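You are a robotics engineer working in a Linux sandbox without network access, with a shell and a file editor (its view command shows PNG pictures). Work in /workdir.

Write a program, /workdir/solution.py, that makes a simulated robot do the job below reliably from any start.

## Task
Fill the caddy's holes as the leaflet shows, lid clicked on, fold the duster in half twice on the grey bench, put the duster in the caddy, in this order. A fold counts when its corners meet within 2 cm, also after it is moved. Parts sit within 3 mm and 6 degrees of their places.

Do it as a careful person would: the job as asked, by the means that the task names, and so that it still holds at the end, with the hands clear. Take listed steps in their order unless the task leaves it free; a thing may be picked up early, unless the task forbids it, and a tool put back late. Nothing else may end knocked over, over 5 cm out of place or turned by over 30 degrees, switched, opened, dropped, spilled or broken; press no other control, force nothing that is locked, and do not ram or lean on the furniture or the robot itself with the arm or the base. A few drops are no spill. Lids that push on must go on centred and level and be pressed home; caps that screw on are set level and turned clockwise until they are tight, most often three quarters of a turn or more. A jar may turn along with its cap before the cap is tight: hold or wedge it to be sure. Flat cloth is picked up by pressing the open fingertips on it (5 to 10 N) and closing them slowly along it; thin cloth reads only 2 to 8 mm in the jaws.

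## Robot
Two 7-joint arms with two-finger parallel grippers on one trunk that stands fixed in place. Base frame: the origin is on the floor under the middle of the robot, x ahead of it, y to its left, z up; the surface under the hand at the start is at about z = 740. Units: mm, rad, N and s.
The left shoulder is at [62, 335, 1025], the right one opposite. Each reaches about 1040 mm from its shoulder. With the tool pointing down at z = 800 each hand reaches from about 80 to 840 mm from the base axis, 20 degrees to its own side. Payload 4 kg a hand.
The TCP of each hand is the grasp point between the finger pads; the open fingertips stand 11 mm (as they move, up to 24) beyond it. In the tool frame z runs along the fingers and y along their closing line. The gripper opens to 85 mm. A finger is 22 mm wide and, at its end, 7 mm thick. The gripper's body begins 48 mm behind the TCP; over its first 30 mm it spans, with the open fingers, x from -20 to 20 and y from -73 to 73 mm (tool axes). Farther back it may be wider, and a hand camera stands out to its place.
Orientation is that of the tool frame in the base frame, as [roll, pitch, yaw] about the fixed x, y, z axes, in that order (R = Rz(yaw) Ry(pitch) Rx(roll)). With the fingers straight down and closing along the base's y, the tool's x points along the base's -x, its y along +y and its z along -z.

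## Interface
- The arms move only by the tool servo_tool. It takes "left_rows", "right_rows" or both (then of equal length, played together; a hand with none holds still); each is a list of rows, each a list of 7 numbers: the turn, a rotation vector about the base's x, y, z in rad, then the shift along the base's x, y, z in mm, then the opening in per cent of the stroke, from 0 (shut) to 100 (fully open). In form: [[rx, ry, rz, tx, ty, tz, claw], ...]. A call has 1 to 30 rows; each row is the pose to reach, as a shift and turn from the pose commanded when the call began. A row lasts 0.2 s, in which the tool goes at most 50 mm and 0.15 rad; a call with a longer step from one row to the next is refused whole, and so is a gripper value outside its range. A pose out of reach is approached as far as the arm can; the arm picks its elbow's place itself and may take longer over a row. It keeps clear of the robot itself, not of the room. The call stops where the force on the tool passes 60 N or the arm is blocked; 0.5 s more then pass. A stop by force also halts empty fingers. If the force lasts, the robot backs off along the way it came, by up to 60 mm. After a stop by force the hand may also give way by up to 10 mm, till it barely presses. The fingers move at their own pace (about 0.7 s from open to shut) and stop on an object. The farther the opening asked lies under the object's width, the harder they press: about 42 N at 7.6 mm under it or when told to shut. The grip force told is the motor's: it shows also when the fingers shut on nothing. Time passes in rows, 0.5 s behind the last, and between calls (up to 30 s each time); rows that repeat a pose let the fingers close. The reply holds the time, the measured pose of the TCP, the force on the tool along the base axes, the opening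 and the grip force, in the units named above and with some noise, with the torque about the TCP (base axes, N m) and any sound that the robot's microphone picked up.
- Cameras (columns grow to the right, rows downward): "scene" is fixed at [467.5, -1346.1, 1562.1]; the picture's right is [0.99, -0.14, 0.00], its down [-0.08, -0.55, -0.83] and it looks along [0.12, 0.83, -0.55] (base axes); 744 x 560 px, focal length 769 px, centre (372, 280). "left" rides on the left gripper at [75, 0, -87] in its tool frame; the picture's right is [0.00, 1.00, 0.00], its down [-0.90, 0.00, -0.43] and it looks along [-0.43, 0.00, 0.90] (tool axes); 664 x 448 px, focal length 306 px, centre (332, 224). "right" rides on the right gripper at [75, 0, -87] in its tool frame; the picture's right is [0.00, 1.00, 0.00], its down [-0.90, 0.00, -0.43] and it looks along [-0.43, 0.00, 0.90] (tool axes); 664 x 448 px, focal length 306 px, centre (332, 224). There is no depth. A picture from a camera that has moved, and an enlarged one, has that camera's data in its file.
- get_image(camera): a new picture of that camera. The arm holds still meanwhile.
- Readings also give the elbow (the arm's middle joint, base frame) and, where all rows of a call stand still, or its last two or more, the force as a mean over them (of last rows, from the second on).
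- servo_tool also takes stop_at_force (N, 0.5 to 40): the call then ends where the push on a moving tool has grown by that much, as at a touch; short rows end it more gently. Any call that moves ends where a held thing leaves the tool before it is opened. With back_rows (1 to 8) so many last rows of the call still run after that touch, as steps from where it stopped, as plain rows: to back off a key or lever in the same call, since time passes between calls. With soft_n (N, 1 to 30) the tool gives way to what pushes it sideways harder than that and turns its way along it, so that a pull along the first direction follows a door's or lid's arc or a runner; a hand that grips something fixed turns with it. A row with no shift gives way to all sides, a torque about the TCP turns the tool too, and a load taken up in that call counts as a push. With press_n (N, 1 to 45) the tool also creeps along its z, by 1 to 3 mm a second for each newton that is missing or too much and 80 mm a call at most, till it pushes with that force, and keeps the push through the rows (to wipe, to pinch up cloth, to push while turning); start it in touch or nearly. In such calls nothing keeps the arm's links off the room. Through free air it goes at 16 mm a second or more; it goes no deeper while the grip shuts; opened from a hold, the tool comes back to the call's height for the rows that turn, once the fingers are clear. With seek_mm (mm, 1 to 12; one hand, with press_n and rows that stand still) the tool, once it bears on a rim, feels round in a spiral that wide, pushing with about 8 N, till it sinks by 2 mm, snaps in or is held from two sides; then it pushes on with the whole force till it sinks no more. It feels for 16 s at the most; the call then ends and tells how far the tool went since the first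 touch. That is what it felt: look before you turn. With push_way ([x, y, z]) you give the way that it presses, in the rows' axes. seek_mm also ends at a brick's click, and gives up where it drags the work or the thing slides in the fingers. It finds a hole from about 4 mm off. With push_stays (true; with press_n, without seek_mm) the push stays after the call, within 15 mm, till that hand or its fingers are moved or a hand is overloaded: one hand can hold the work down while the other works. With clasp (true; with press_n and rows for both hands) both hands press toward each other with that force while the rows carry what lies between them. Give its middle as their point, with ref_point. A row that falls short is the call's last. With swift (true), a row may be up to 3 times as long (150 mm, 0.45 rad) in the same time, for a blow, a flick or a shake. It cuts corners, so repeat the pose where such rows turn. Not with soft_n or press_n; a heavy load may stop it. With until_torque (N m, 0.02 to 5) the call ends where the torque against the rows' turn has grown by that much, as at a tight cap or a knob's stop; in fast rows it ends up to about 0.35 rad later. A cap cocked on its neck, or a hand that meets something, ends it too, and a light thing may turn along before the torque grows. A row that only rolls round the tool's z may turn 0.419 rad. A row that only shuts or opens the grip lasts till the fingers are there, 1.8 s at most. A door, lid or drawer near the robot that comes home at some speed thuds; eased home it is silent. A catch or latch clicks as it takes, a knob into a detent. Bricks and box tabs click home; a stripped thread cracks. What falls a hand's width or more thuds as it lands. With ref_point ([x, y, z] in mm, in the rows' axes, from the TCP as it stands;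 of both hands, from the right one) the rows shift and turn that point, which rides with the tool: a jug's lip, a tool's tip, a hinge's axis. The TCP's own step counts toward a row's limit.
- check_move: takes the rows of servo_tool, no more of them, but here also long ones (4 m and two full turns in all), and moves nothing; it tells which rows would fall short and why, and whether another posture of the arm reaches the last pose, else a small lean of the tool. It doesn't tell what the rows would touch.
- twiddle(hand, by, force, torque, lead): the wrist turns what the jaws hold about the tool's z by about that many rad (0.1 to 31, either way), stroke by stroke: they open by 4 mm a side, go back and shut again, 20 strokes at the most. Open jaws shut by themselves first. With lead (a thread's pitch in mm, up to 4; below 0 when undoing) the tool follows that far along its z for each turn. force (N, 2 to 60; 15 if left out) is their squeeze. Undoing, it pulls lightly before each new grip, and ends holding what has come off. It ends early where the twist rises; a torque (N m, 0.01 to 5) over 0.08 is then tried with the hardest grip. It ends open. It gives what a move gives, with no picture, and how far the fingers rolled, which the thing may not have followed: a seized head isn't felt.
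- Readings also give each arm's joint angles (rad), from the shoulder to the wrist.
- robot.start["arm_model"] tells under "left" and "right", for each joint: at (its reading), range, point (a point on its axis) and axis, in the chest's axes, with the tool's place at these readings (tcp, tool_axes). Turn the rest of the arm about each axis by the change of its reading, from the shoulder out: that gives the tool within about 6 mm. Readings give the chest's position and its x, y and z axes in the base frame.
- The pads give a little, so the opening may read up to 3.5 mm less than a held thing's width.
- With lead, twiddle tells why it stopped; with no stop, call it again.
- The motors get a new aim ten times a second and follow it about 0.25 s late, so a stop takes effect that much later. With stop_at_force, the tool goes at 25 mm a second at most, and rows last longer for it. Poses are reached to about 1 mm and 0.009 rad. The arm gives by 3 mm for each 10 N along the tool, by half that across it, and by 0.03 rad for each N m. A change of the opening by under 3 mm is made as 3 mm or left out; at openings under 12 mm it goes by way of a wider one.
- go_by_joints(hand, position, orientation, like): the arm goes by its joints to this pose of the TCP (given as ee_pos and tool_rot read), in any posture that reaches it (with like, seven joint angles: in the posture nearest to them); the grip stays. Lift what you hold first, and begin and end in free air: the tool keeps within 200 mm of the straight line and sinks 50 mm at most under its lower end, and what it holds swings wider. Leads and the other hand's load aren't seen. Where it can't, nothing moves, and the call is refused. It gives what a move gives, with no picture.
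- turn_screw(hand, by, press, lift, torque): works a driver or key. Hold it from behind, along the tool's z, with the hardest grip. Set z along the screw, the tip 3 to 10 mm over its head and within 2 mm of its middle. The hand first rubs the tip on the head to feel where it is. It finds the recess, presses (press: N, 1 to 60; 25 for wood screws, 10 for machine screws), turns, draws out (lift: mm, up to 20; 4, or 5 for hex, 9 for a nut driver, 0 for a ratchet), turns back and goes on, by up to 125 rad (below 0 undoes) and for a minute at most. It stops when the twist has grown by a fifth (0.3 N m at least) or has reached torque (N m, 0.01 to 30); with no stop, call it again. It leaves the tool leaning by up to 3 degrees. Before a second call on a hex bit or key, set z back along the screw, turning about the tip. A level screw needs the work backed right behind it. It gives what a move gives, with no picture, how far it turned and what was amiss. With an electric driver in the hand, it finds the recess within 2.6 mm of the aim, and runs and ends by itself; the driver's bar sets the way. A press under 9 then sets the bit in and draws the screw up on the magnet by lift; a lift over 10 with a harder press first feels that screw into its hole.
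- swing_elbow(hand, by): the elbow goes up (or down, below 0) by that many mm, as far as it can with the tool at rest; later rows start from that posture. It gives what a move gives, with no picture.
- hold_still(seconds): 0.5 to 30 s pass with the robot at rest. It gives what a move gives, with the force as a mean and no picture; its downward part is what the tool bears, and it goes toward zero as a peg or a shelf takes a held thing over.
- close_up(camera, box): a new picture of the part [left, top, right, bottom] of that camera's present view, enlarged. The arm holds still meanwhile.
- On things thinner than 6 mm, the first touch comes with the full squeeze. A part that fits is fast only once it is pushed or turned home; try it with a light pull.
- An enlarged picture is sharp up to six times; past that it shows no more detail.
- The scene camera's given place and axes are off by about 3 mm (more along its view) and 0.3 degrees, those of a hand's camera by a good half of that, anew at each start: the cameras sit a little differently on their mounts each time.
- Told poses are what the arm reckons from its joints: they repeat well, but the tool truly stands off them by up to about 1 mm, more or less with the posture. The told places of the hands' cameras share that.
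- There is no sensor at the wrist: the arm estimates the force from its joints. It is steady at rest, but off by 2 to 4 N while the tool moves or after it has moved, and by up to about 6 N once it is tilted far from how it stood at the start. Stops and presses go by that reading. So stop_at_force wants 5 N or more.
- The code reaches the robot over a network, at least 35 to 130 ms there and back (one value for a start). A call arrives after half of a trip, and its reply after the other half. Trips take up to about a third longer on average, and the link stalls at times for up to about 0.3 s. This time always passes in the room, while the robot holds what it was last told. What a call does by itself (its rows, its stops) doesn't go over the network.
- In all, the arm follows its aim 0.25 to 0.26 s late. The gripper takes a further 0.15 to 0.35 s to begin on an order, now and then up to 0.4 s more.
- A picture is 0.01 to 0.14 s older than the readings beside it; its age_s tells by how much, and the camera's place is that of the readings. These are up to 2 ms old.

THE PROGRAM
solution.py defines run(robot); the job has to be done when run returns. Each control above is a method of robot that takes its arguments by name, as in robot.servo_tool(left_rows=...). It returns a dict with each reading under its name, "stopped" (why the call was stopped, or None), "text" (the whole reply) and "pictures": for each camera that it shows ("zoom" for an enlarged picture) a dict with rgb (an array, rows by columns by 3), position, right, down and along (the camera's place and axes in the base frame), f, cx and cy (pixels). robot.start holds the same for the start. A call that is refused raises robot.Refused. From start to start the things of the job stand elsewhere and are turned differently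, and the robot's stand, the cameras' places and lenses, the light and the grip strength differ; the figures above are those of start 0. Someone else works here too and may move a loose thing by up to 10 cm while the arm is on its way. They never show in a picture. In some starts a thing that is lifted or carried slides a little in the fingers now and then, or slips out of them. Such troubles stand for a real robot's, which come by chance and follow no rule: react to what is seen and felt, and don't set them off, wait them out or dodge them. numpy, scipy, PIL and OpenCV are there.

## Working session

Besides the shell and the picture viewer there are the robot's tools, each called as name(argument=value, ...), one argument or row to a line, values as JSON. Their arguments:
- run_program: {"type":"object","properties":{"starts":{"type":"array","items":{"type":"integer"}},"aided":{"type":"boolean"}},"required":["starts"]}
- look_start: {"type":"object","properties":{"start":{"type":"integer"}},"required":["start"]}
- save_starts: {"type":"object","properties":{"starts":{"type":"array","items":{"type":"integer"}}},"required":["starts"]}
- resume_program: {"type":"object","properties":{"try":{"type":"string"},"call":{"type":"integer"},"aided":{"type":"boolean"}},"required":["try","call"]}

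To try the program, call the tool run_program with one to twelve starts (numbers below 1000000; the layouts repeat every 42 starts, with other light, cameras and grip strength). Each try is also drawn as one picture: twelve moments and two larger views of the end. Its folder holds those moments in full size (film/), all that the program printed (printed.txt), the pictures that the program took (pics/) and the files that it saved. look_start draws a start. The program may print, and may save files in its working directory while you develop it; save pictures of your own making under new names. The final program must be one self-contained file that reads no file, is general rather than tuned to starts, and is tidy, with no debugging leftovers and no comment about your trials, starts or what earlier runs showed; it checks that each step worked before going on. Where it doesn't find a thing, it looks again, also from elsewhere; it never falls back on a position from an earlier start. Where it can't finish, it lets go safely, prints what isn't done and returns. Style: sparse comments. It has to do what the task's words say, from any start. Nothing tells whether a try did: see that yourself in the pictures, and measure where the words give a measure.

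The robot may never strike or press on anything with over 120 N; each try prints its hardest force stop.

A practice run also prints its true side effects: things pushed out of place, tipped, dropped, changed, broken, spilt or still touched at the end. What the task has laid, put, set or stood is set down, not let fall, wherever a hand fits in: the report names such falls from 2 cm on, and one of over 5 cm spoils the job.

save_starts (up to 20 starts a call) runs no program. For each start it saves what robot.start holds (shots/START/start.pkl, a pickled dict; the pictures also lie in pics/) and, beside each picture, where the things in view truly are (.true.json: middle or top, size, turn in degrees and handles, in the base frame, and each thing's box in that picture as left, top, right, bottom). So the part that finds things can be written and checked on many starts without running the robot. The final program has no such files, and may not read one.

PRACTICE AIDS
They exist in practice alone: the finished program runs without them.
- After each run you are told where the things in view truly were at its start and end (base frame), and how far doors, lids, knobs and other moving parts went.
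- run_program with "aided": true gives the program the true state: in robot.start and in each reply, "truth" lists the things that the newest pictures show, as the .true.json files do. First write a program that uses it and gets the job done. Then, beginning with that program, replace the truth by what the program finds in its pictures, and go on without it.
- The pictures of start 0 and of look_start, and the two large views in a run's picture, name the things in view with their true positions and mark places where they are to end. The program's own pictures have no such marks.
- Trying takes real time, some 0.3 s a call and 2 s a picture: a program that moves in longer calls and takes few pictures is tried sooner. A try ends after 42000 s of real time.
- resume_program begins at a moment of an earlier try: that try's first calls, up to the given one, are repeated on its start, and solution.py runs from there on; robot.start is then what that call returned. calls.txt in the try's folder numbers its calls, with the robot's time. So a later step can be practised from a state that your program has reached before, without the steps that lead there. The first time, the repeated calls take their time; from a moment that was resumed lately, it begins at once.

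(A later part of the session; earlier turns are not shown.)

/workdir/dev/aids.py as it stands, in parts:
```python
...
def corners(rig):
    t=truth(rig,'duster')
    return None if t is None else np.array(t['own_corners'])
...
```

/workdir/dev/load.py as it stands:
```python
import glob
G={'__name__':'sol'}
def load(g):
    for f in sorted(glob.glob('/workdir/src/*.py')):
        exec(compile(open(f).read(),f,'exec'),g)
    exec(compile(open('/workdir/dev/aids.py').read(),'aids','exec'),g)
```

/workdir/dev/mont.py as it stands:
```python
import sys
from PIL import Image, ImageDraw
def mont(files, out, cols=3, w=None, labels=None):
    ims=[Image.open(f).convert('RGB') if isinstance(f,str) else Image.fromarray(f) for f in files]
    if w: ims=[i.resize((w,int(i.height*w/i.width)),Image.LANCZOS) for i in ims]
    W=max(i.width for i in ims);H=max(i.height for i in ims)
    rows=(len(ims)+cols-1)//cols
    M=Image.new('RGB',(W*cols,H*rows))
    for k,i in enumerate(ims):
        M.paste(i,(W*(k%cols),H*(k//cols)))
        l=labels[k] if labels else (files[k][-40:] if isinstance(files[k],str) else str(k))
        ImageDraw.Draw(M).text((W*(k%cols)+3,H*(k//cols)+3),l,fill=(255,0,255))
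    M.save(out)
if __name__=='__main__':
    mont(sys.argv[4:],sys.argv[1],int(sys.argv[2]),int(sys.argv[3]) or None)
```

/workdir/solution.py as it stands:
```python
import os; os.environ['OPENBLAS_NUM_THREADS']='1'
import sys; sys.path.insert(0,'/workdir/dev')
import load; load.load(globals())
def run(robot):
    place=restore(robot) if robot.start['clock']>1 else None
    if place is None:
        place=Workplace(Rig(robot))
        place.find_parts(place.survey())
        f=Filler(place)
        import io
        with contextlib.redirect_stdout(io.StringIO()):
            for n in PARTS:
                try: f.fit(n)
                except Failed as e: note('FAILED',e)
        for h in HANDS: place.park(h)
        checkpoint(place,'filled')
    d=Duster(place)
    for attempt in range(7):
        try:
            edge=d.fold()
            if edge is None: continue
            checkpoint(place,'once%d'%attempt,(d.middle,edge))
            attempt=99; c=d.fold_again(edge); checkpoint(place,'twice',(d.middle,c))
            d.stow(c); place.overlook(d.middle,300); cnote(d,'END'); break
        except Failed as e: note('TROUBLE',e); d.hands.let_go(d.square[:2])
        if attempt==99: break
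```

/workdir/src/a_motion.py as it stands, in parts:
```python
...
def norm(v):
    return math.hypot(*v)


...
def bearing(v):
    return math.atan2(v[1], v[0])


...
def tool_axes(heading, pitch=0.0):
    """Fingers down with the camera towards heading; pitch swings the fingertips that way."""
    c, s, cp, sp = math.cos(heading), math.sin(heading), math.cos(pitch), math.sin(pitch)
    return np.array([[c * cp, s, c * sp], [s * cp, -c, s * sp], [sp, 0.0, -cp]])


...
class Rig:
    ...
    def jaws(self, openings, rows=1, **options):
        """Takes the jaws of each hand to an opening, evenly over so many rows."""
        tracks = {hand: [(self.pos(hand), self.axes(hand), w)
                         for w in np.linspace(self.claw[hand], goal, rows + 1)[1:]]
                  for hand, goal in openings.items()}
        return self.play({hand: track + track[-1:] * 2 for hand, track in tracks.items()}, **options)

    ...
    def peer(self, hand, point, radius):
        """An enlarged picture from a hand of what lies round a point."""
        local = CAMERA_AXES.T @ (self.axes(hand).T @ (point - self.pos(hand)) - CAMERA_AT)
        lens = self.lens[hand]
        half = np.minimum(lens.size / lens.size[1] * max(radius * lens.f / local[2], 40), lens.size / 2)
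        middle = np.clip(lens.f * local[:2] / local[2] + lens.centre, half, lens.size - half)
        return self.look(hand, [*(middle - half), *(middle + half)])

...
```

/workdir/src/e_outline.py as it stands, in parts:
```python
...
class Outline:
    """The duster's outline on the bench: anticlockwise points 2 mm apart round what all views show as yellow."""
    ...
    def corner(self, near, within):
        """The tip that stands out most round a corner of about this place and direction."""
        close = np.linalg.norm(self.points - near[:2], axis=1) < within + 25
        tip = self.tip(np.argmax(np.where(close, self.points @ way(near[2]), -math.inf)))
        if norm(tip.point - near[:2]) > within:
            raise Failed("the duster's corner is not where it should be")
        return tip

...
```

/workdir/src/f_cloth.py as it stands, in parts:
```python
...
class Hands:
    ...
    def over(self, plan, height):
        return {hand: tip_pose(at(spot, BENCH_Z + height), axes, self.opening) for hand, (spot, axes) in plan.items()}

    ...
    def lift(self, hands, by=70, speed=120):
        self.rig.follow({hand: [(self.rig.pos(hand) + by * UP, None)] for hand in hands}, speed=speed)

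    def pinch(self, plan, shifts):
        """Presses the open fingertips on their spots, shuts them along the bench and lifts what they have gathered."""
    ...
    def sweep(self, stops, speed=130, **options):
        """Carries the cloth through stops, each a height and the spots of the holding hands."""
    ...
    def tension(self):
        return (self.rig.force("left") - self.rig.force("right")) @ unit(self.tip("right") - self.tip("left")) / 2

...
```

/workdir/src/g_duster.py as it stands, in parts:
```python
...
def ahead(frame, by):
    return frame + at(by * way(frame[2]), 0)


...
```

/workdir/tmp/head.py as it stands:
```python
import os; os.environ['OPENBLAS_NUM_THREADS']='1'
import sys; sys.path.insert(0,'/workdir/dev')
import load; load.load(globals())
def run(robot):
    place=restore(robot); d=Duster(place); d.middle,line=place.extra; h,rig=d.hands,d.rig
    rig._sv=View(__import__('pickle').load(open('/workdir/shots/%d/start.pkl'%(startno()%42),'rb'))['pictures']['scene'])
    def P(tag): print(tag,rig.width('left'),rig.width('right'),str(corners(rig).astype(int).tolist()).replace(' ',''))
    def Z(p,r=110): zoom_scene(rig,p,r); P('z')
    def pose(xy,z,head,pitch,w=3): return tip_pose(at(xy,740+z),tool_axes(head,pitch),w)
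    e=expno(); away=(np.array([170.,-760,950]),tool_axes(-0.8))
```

```bash
cd /workdir && python3 dev/folds.py 039; ls runs/039_start4; cat tmp/p.py; cat shots/0/pics/000_scene.true.json | python3 -c "
import json,sys
d=json.load(sys.stdin)
for t in (d if isinstance(d,list) else d.get('things',d)):
    if 'duster' in str(t.get('name')) or 'caddy' in str(t.get('name')): print(t)
"
```

```text
039_start12 =>.19[38,83,94] 
 105 11.1 c0 [0:13,2:36] s303 =>.52[73] 
 125 4.9 c2 [1:14,0:21] s264 half 291 [85,93] =>.46[47,48] box [166 320. ] 0.84 
 159 2.1 c2 [1:99,2:21] TROUBLE dusters corner is not where it should be
039_start23 =>.20[60,86] 
 107 8.9 c0 [0:24,2:33] s258 =>.33[99] 
 126 8.0 c1 [2:43,1:12] s246 =>.67 
 144 3.7 c2 [1:25,0:16] s318 TROUBLE duster is not in jaws =>.23[47,89,91] 
 171 13.5 c0 [1:78,3:44] s195 =>.34[83] 
 191 8.4 c0 [1:51,3:43] s250 =>.38[40] 
 210 5.7 c1 [3:44,0:19] s256 =>.61 
 231 3.7 c2 [2:20,1:19] s290 half 302 [91,92] =>.49[10,18] box [159 316] 0.95 
 262 1.7 c2 [3:138,3:16] s101 half[14,42] 117 [104,77] TROUBLE dusters lower end does not come to lie flat
039_start4 =>.17[61,83] 
 104 10.7 c0 [0:18,2:32] w[5.0,2.3] s235 =>.28 
 123 8.8 c0 [2:46,1:47] s243 =>.54 
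 139 7.0 c1 [1:47,0:20] s199 =>.75 
 157 3.3 c2 [0:28,3:21] s273 half 302 [88,92] =>.50[13,18] box [158 316] 0.97 
 186 2.5 c2 [1:140,1:15] s105 TROUBLE dusters lower end does not come to lie flat
039_start41 =>.19[60,74] 
 104 11.2 c0 [2:43,0:38] s238 =>.35 
 123 7.1 c1 [1:22,2:47] w[12.0,3.5] s253 =>.57[97] 
 141 4.3 c1 [0:22,1:46] s258 =>.81 
 161 3.0 c2 [2:23,3:20] w[1.6,14.4] TROUBLE duster is not in jaws =>.14[55,75,78,89,91] TROUBLE no hand gets at duster =>.14[55,75,78,89,91] TROUBLE no hand gets at duster =>.14[55,75,78,89,91] 
 194 15.3 c0 [1:34,3:25] TROUBLE hands did not reach their places
039_start5 =>.19[57,84] 
 104 10.9 c0 [2:23,0:41] s249 =>.37 
 123 6.1 c1 [1:21,2:32] w[2.0,13.2] TROUBLE duster is not in jaws =>.24[28,44,61,64,73] 
 142 8.9 c1 [2:84,3:57] w[6.0,13.6] s263 =>.39[49] 
 164 9.8 c0 [0:47,2:64] s218 =>.46[64] 
 183 4.5 c2 [3:21,0:23] s265 half 222 [91,91] half 228 [91,103] =>.76 
 218 5.3 c1 [2:12,3:26] s253 =>.78 
 237 2.2 c2 [0:22,1:13] s302
039_start7 =>.18[39,82,93] 
 126 10.4 c0 [0:17,2:45] w[4.7,2.0] s261 =>.31[80,85,90] 
 145 4.9 c1 [2:46,1:21] s260 =>.56 
 163 3.7 c1 [1:44,0:21] w[4.7,2.0] s259 =>.78 
 185 3.6 c2 [3:20,2:21] s262 half 317 [81,79] =>.44[12,19] box [152 318] 0.88 
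 213 1.5 c2 [3:134,3:6] s108 TROUBLE dusters lower end does not come to lie flat
calls.txt
cp_filled.pkl
cp_once3.pkl
film
film.png
notes.txt
pics
printed.txt
solution.py
trace.txt
views.pkl
import sys; sys.path.insert(0,'/workdir/dev')
from env import *
ims=[]
for a in sys.argv[3:]:
    if 'start' in a: r=a; V=runviews(r); continue
    lo,_,hi=a.partition('-')
    for n in range(int(lo),int(hi or lo)+1):
        if n in V:
            im=runview(r,n).rgb.copy(); cv2.putText(im,'%s %d'%(r[:3]+r[9:].rjust(3),n),(4,32),0,1.1,(255,0,255),2); ims.append(im)
sheet(ims,int(sys.argv[1]),int(sys.argv[2]))
{'name': 'wooden caddy', 'centre': [636.0, -508.0, 757.0], 'size': [226.0, 310.0, 34.0], 'yaw': 107.0, 'tilt': 0, 'foot_top_z': [740.0, 774.0], 'box': [279, 347, 531, 514]}
{'name': 'duster', 'centre': [702.0, 186.0, 761.0], 'corners': [[728.0, 324.0, 741.0], [697.0, 315.0, 760.0], [601.0, 81.0, 744.0], [698.0, 72.0, 754.0]], 'top_z': 809.0, 'own_corners': [[737.0, 286.0, 741.0], [699.0, 215.0, 740.0], [616.0, 69.0, 741.0], [686.0, 90.0, 760.0]], 'lies_open': 0.21, 'box': [337, 172, 405, 240]}
{'name': 'caddy', 'top': [596.0, -520.0, 746.0], 'size': [210.0, 210.0], 'yaw': 107.0}
```

View /workdir/start0/pics/000_scene.png

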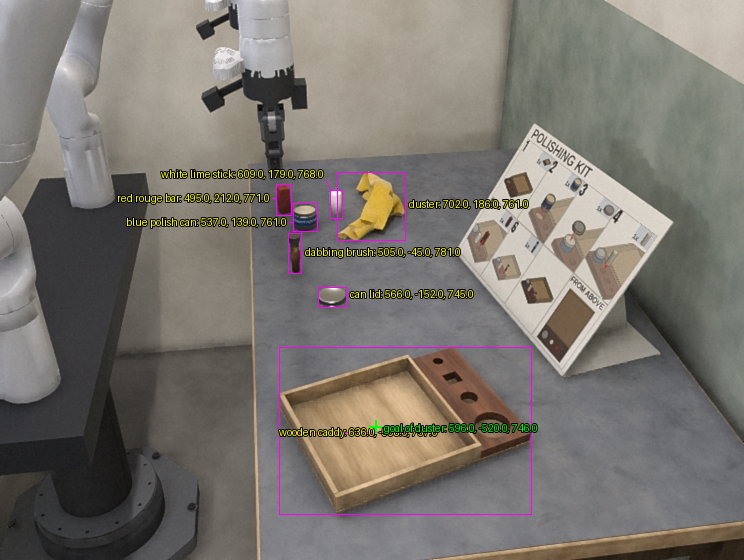

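```bash
cd /workdir && ls runs | sed -n '/^02[1-9]\|^03/p' | tr '\n' ' '; for r in runs/030*; do echo "== $r"; sed -n '11,60p' $r/solution.py; cat $r/printed.txt | head -20; done
```

```text
021_start21 022_start21 023_start21 024_start21 025_start21 026_start21 027_start21 028_start21 029_start21 030_start21 031_start21 032_start21 033_start21 034_start21 035_start21 036_start21 037_start12 037_start14 037_start2 037_start23 037_start4 037_start41 037_start5 037_start7 038_start12 039_start12 039_start23 039_start4 039_start41 039_start5 039_start7 == runs/030_start21
    PARK['right']=away
    for end in (-1,1):
        k=corners(rig)[[0,3] if end<0 else [1,2]]; tip=np.array([(k[:,0]*end).max()*end,k[:,1].min()])
        if e==0:
            out=-math.pi/2+end*math.pi/4; h.opening,depth=((62,17),(50,11))[end>0]
            spot=at(tip-depth*way(out),out)
            plan={'left':(spot,tool_axes(out,0.06))}
            h.touch(plan,4)
            rig.jaws({'left':0},10,press_n=4,push_way=DOWN)
        else:
            W,phi=((30,0.08),(46,0.06))[end>0]; h.opening=W; o=np.array([end,0.])
            spot=at(tip+[0,18]+(6-W/2)*o,-math.pi/2); ax=lambda f:leaning(-math.pi/2,-f*o)
            plan={'left':(spot,ax(phi))}
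            h.touch(plan,4); p=rig.pos('left')
            T=[(s,phi,W) for s in (4,8,12)]+[(12+i,phi*(1-i/3),W-2*i) for i in (1,2,3,4)]+[(12+(W-w)/2,-phi/3,w) for w in list(np.linspace(W-8,0,7)[1:])+[0,0]]
            rig.play({'left':[(p-at(s*o,0),ax(f),w) for s,f,w in T]},press_n=4,push_way=DOWN)
        Z(at(spot,755),50)
        h.lift(plan,50,50); Z(at(spot,780),60)
        h.lift(plan,-47,50); rig.jaws({'left':60},4); h.lift(plan); Z(at(spot,755),50)
z 1.6 29.9 [[398,88,742],[670,78,741],[678,85,742],[376,79,741]]
z 1.6 29.9 [[394,88,789],[664,76,741],[678,85,743],[368,78,742]]
z 60.3 29.9 [[358,85,757],[664,76,741],[677,85,744],[364,75,744]]
z 6.5 46.0 [[360,84,757],[626,87,770],[627,95,761],[366,74,744]]
z 2.1 46.0 [[359,81,755],[626,86,818],[626,102,810],[366,74,744]]
z 60.3 46.0 [[357,81,755],[649,71,766],[641,96,768],[364,74,744]]
```

```bash
cd /workdir && ls -la runs/030_start21 runs/030_start21/pics | head -40; ls runs/035_start21 runs/036_start21; grep CHECKPOINT runs/035_start21/notes.txt; tail -30 runs/035_start21/notes.txt | cut -c1-220; cat dev/env.py
```

```text
runs/030_start21:
total 1068
drwxr-xr-x   4 agent agent    4096 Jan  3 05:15 .
drwxr-xr-x 100 agent agent    4096 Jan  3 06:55 ..
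-rw-r--r--   1 agent agent    4772 Jan  1  1970 calls.txt
drwxr-xr-x   2 agent agent    4096 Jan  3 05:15 film
-rw-r--r--   1 agent agent 1025644 Jan  1  1970 film.png
-rw-r--r--   1 agent agent      58 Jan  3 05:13 notes.txt
drwxr-xr-x   2 agent agent    4096 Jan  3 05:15 pics
-rw-r--r--   1 agent agent     393 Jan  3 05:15 printed.txt
-rw-r--r--   1 agent agent    1802 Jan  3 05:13 solution.py
-rw-r--r--   1 agent agent    4728 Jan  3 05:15 trace.txt
-rw-r--r--   1 agent agent   17645 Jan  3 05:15 views.pkl

runs/030_start21/pics:
total 3184
drwxr-xr-x 2 agent agent   4096 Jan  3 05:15 .
drwxr-xr-x 4 agent agent   4096 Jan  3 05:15 ..
-rw-r--r-- 1 agent agent    199 Jan  1  1970 233_zoom.json
-rw-r--r-- 1 agent agent 490225 Jan  1  1970 233_zoom.png
-rw-r--r-- 1 agent agent    199 Jan  1  1970 239_zoom.json
-rw-r--r-- 1 agent agent 465220 Jan  1  1970 239_zoom.png
-rw-r--r-- 1 agent agent    199 Jan  1  1970 241_zoom.json
-rw-r--r-- 1 agent agent 473533 Jan  1  1970 241_zoom.png
-rw-r--r-- 1 agent agent    199 Jan  1  1970 246_zoom.json
-rw-r--r-- 1 agent agent 454267 Jan  1  1970 246_zoom.png
-rw-r--r-- 1 agent agent    200 Jan  1  1970 252_zoom.json
-rw-r--r-- 1 agent agent 449822 Jan  1  1970 252_zoom.png
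-rw-r--r-- 1 agent agent    199 Jan  1  1970 254_zoom.json
-rw-r--r-- 1 agent agent 447014 Jan  1  1970 254_zoom.png
-rw-r--r-- 1 agent agent    200 Jan  1  1970 258_zoom.json
-rw-r--r-- 1 agent agent 433864 Jan  1  1970 258_zoom.png
runs/035_start21:
calls.txt
cp_once.pkl
cp_twice.pkl
film
film.png
notes.txt
pics
printed.txt
solution.py
trace.txt
views.pkl

runs/036_start21:
calls.txt
film
film.png
notes.txt
pics
printed.txt
solution.py
trace.txt
views.pkl
[193 t352] CHECKPOINT once
[219 t389] CHECKPOINT twice
[178 t322] restored /workdir/runs/020_start21/cp_flat.pkl
[178 t322] PASS lr 0.92 [] | [527.4  10.1   3.1] [515.   68.    1.6]
[184 t336] pinched 66 10 [2.1, 2.1] [2.1, 2.1] [0.0, 0.0]
[185 t341] hang [[362, -119, 765], [652, -125, 782], [672, -134, 777], [379, -108, 766]] sides [20, 290, 22, 294] open 0.16 top 919.00 w 2.10 2.10
[186 t345] laid [[365, -67, 742], [671, -40, 742], [682, -48, 741], [367, -55, 741]] sides [12, 307, 13, 315] open 0.46 top 776.00 w 2.10 2.10
[193 t352]   
[193 t352] LOOK area 0.46 [[366, -67, 742], [674, -46, 742], [682, -48, 742], [368, -55, 741]] sides [12, 308, 8, 314] open 0.49 top 776.00 w 84.80 85.30
[193 t352] box [155.7 321.1] 0.90
[193 t352] CHECKPOINT once
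[200 t362]   >> stopped in row 2 (right hand): the held thing left the tool; the commanded pose is now the measured one
[219 t389]   
[219 t389] LOOK area 0.23 [[587, 7, 741], [584, 9, 760], [580, -6, 745], [593, 5, 742]] sides [6, 19, 21, 17] open 0.25 top 780.00 w 85.30 85.30
[219 t389] CHECKPOINT twice
import sys,pickle,json,glob,os; sys.path.insert(0,'/workdir/dev')
import load; load.load(globals())
from mont import mont
from PIL import Image
def mkview(d):
    v=View.__new__(View); v.__dict__.update(d); return v
def fileview(png):
    d=json.load(open(png[:-4]+'.json')); d['rgb']=np.array(Image.open(png).convert('RGB')); return View(d)
def true_of(s):
    T={}
    for k in (s%42,s%42+42,s%42+84):
        for f in glob.glob(f'/workdir/shots/{k}/pics/*.true.json'):
            for t in json.load(open(f))['things']: T[t['name']]=t
    return T
def mkview(d,cast=None):
    return View(dict(rgb=d['rgb'],position=d['origin'],right=d['frame'][:,0],down=d['frame'][:,1],along=d['frame'][:,2],f=d['f'],cx=d['centre'][0]+.5,cy=d['centre'][1]+.5),cast)
def draw(im,v,shape,origins,axes,col=(0,255,0),k=1):
    p,t,seen=shape.outline(v,origins,axes)
    for q in v.project(p[0][seen[0]]):
        if abs(q).max()<5000: cv2.circle(im,tuple(np.round(((q+.5)*k-.5)*16).astype(int).tolist()),16,col,-1,cv2.LINE_AA,4)
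    return im
def runviews(run):
    out={}
    with open(f'/workdir/runs/{run}/views.pkl','rb') as f:
        while True:
            try: r=pickle.load(f)
            except EOFError: break
            out[r[0]]=r
    return out
def runfile(run,n):
    fs=sorted(f for f in glob.glob(f'/workdir/runs/{run}/pics/*.png') if not os.path.basename(f).startswith('000_'))
    fs.sort(key=lambda f:int(os.path.basename(f).split('_')[0]))
    ks=sorted(runviews(run)); return fs[len(fs)-len(ks)+ks.index(n)]
def runview(run,n):
    r=runviews(run)[n]; f=runfile(run,n)
    d=json.load(open(f[:-4]+'.json')); d['rgb']=np.array(Image.open(f).convert('RGB')); v=View(d,r[3])
    if r[2]: v.ride(*r[2])
    v.state=r[4]; v.cam=r[1]; v.hand=r[2]
    return v
def sheet(ims,cols,w=500,out='/workdir/tmp/a.png'):
    h=int(w*ims[0].shape[0]/ims[0].shape[1]); ims=[cv2.resize(np.ascontiguousarray(i),(w,h),interpolation=cv2.INTER_AREA) for i in ims]
    ims+= [0*ims[0]]*(-len(ims)%cols)
    Image.fromarray(np.vstack([np.hstack(ims[i:i+cols]) for i in range(0,len(ims),cols)])).save(out)
def layout(s):
    b,c,l,d,parts,box=pickle.load(open('/workdir/tmp/layouts.pkl','rb'))[s%42]
    p=Workplace(None); p.bench,p.caddy,p.leaflet=b,c,l; p.duster=d; p.start_parts=parts; p.box=box
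    p.parts={n:(at(out_of(c,HOLES[n]),CADDY_FLOOR),np.eye(3)) for n in HOLES}
    return p
def plan_im(p,polys=(),label=''):
    im=np.full((200,300,3),255,np.uint8); f=lambda q:np.c_[160-np.array(q)[:,1]/6.2,195-np.array(q)[:,0]/6.2].astype(np.int32)
    R=lambda fr,a,b,c=None:out_of(fr,[(a,b),(-a,b),(-a,-b if c is None else c),(a,-b if c is None else c)])
    cv2.polylines(im,[f(R(p.bench,360,620))],True,(0,0,0)); cv2.fillPoly(im,[f(R(p.caddy,113,155))],(200,150,90)); cv2.fillPoly(im,[f(R(p.caddy,113,-71,-155))],(130,60,30)); cv2.fillPoly(im,[f(R(p.leaflet,210,100))],(150,150,255))
    cv2.fillPoly(im,[f(p.box)],(240,220,0))
    for q in f(list(p.start_parts.values())): cv2.circle(im,tuple(q.tolist()),3,(0,0,200),-1)
    for h in HANDS: cv2.circle(im,tuple(f([SHOULDER[h]])[0].tolist()),int(712/6.2),(0,180,0))
    for q in polys: cv2.polylines(im,[f(q)],True,(255,0,0))
    cv2.putText(im,label,(2,12),0,0.45,(255,0,255)); return im
def looks(run,cams=('left',),r=260,mark=True):
    ims=[]
    for n,rec in sorted(runviews(run).items()):
        if rec[1] not in cams: continue
        v=runview(run,n); t=[t for t in v.state.get('truth') or [] if t['name']=='duster']
        if rec[1]=='scene':
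            h=v.rgb.shape[0]; im=cv2.resize(v.rgb[:,(v.rgb.shape[1]-h)//2:][:,:h],(520,520))
        else:
            y=v.yellow()
            if y.sum()<800 or v.origin[2]<1000 or v.f>345: continue
            c=v.on_level(np.argwhere(y).mean(0)[::-1],742) if not t else t[0]['centre']
            s=np.linspace(r,-r,520); P=at(c,742)+np.dstack([*np.meshgrid(s,s,indexing='ij'),np.zeros((520,520))])
            im=cv2.remap(v.rgb,v.project(P).astype(np.float32),None,cv2.INTER_CUBIC)
            if t and mark:
                for i,k in enumerate(t[0]['own_corners']):
                    q=v.on_level(v.project(np.array(k)),742); cv2.circle(im,(int(260-(q[1]-c[1])*260/r),int(260-(q[0]-c[0])*260/r)),4,[(255,0,0),(0,160,0),(0,0,255),(255,255,255)][i],-1)
        cv2.putText(im,'%s %d'%(run,n),(4,22),0,0.7,(255,0,255),2); ims.append(im)
    return ims
```

```bash
cd /workdir && python3 tmp/p.py 3 450 030_start21 190-260
```

```text
(no output)
```

View /workdir/tmp/a.png

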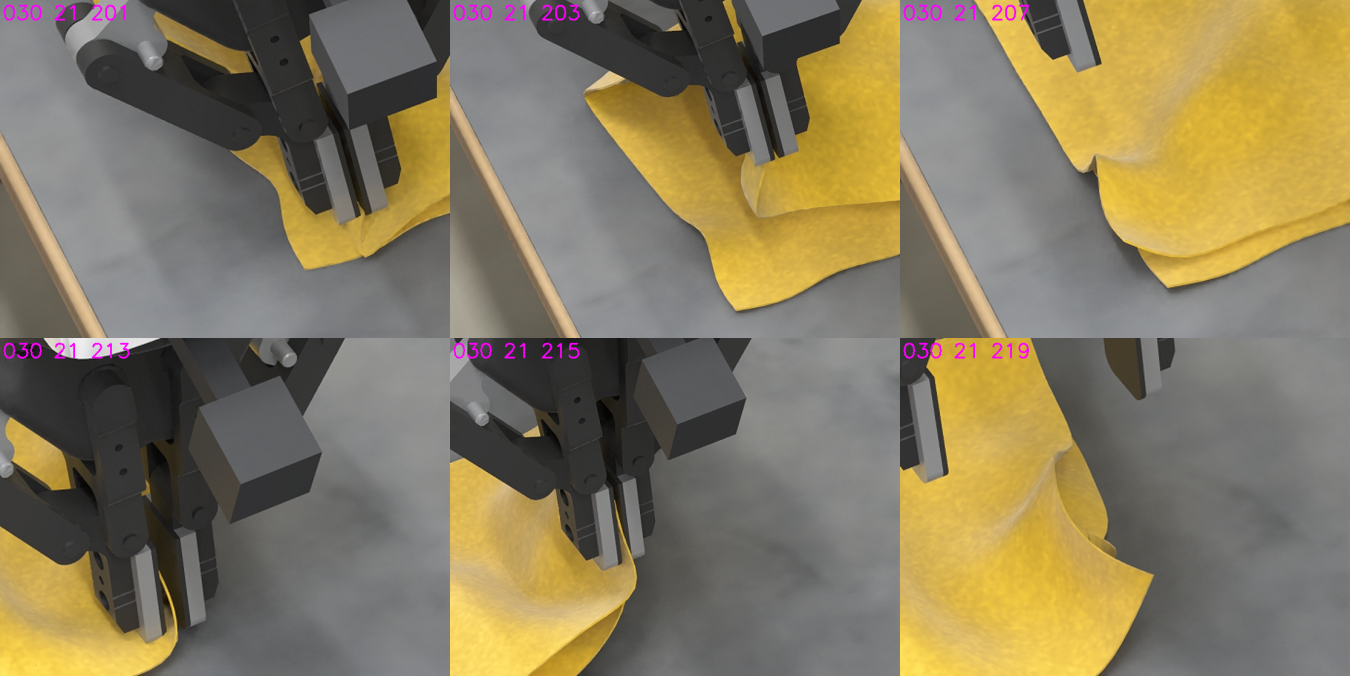

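```bash
cd /workdir && echo 0 > tmp/exp && cat tmp/head.py - > solution.py <<'EOF'
    k=corners(rig); K1,K2=k[[1,2],:2].mean(0),k[[0,3],:2].mean(0); yaw=bearing(K1-K2); u,v=way(yaw),way(yaw+math.pi/2)
    h.opening=54; bite=13
    C={'right':at(K1,yaw-math.pi/4),'left':at(K1+150*v,yaw+math.pi/4)}
    plan={hd:(ahead(c,-bite),tool_axes(c[2],-0.1)) for hd,c in C.items()}
    h.go(h.over(plan,70),h.opening)
    for hd,c in C.items():
        tip=Outline([rig.peer(hd,at(ahead(c,-10),CLOTH_Z),70)],c[:2],least=300).corner(c,40); print(hd,tip.point-c[:2])
        plan[hd]=at(tip.point-bite*way(c[2]),c[2]),plan[hd][1]
    h.pinch(plan,{hd:-3*way(c[2]) for hd,c in C.items()})
    Z(at(K1+40*v,780),80)
    spin=[math.pi/4,0,-math.pi/3][e]
    def stop(s,z,t,inset=10):
        return z,{hd:at(K1-s*u+(inset if hd=='right' else 156-inset)*v,C[hd][2]-SIDE[hd]*spin*t) for hd in HANDS}
    L=norm(K1-K2)
    h.sweep([stop(45,80,0.3),stop(100,120,0.7),stop(156,130,1)],100); print('T',h.tension()); Z(at(K1-156*u+70*v,820),150)
    h.sweep([stop(215,112,1),stop(L-45,70,1),stop(L-16,30,1),stop(L-12,14,1)],80); print('T',h.tension()); Z(at(K2+70*v,770),100)
    rig.jaws(dict.fromkeys(HANDS,40),4); h.lift(HANDS,110); Z(at(K2+70*v,760),90)
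EOF
```

```text
(no output)
```

resume_program(
  try="035_start21",
  call=193,
  aided=true,
)

```text
start 21: the program crashed; ended at 373 s after 10 calls; force stops 0; side effects: pk cloth is still touched; picture: runs/040_start21/film.png
truly, at the start (base frame, mm): wooden caddy middle [560.0, -427.0, 757.0], turned -147.0 degrees; blue polish can middle [440.0, 119.0, 761.0], turned -165.0 degrees; white lime stick middle [455.0, -145.0, 768.0], turned 70.0 degrees; red rouge bar middle [416.0, -15.0, 771.0], turned 55.0 degrees; dabbing brush middle [384.0, -122.0, 781.0], turned -94.0 degrees; can lid middle [436.0, 245.0, 745.0], turned -158.0 degrees; duster middle [651.0, 141.0, 760.0], its own corners [[682.0, 242.0, 741.0], [663.0, 145.0, 741.0], [612.0, 3.0, 741.0], [648.0, 116.0, 756.0]], 19% lying open; grey bench top [675.0, -180.0, 740.0], turned -90.0 degrees; caddy top [583.0, -462.0, 746.0], turned -147.0 degrees
truly, at the end (base frame, mm): wooden caddy middle [560.0, -427.0, 757.0], turned -147.0 degrees; blue polish can middle [561.0, -292.0, 767.0], turned 139.0 degrees; white lime stick middle [505.0, -328.0, 774.0], turned 73.0 degrees; red rouge bar middle [463.0, -357.0, 777.0], turned 33.0 degrees; dabbing brush middle [423.0, -382.0, 788.0], turned -91.0 degrees; can lid middle [561.0, -292.0, 786.0], turned -169.0 degrees; duster middle [472.0, 43.0, 786.0], its own corners [[414.0, -61.0, 741.0], [520.0, -30.0, 887.0], [536.0, 77.0, 795.0], [407.0, -55.0, 741.0]], 26% lying open; grey bench top [675.0, -180.0, 740.0], turned -90.0 degrees; caddy top [583.0, -463.0, 746.0], turned -147.0 degrees; leaflet middle [883.0, -241.0, 873.0], turned -98.0 degrees
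right [ 2.4 -0.1]
left [ -9.9 -24.2]
z 2.3 1.3 [[378,-61,742],[670,-37,783],[685,-19,741],[378,-51,741]]
Traceback (most recent call last):
  File "solution.py", line 25, in run
    h.sweep([stop(45,80,0.3),stop(100,120,0.7),stop(156,130,1)],100); print('T',h.tension()); Z(at(K1-156*u+70*v,820),150)
    ~~~~~~~^^^^^^^^^^^^^^^^^^^^^^^^^^^^^^^^^^^^^^^^^^^^^^^^^^^^^^^^^
  File "/workdir/src/f_cloth.py", line 173, in sweep
    raise Failed("the hands did not reach their places")
<run_path>.Failed: the hands did not reach their places
```

```bash
cd /workdir && python3 tmp/p.py 3 450 035_start21 189-193 040_start21 190-260; tail -3 runs/040_start21/trace.txt | cut -c1-600
```

```text
201 t370.0 (127s) servo_tool {'right_rows': 4, 'left_rows': 4} l [652.8  68.4 797.6] hd48 lean[-4. -4.] w2.3 F[ 0.8 -0.8 -0.9] J[ 0.4  1.1  0.1  0.9 -0.2  1.2 -1.1] r [670.8 -36.9 797.1] hd-43 lean[-4.  4.] w1.3 F[ 0.1  0.5 -0.5] J[ 0.4  1.2  0.1  0.7 -0.2  1.3 -1.1]  C[[378, -61, 742], [671, -37, 783], [685, -19, 741], [378, -51, 741]] 
202 t370.0 (128s) close_up {'camera': 'scene', 'box': [266, 149, 397, 247]}  
203 t373.0 (142s) servo_tool {'left_rows': 11, 'right_rows': 11} l [512.9  83.9 895.2] hd2 lean[  1. -15.] w2.3 F[  0.2 -25.5  -2.2] J[ 0.2  0.6 -0.2  1.6 -0.2  0.8 -0.3] r [518.1 -33.9 900.3] hd3 lean[-0. 16.] w1.3 F[ 1.6 22.   2.5] J[ 0.3  0.6 -0.2  1.5 -0.2  0.9 -0.3]  C[[414, -61, 741], [520, -30, 887], [541, 76, 796], [407, -55, 741]] 
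```

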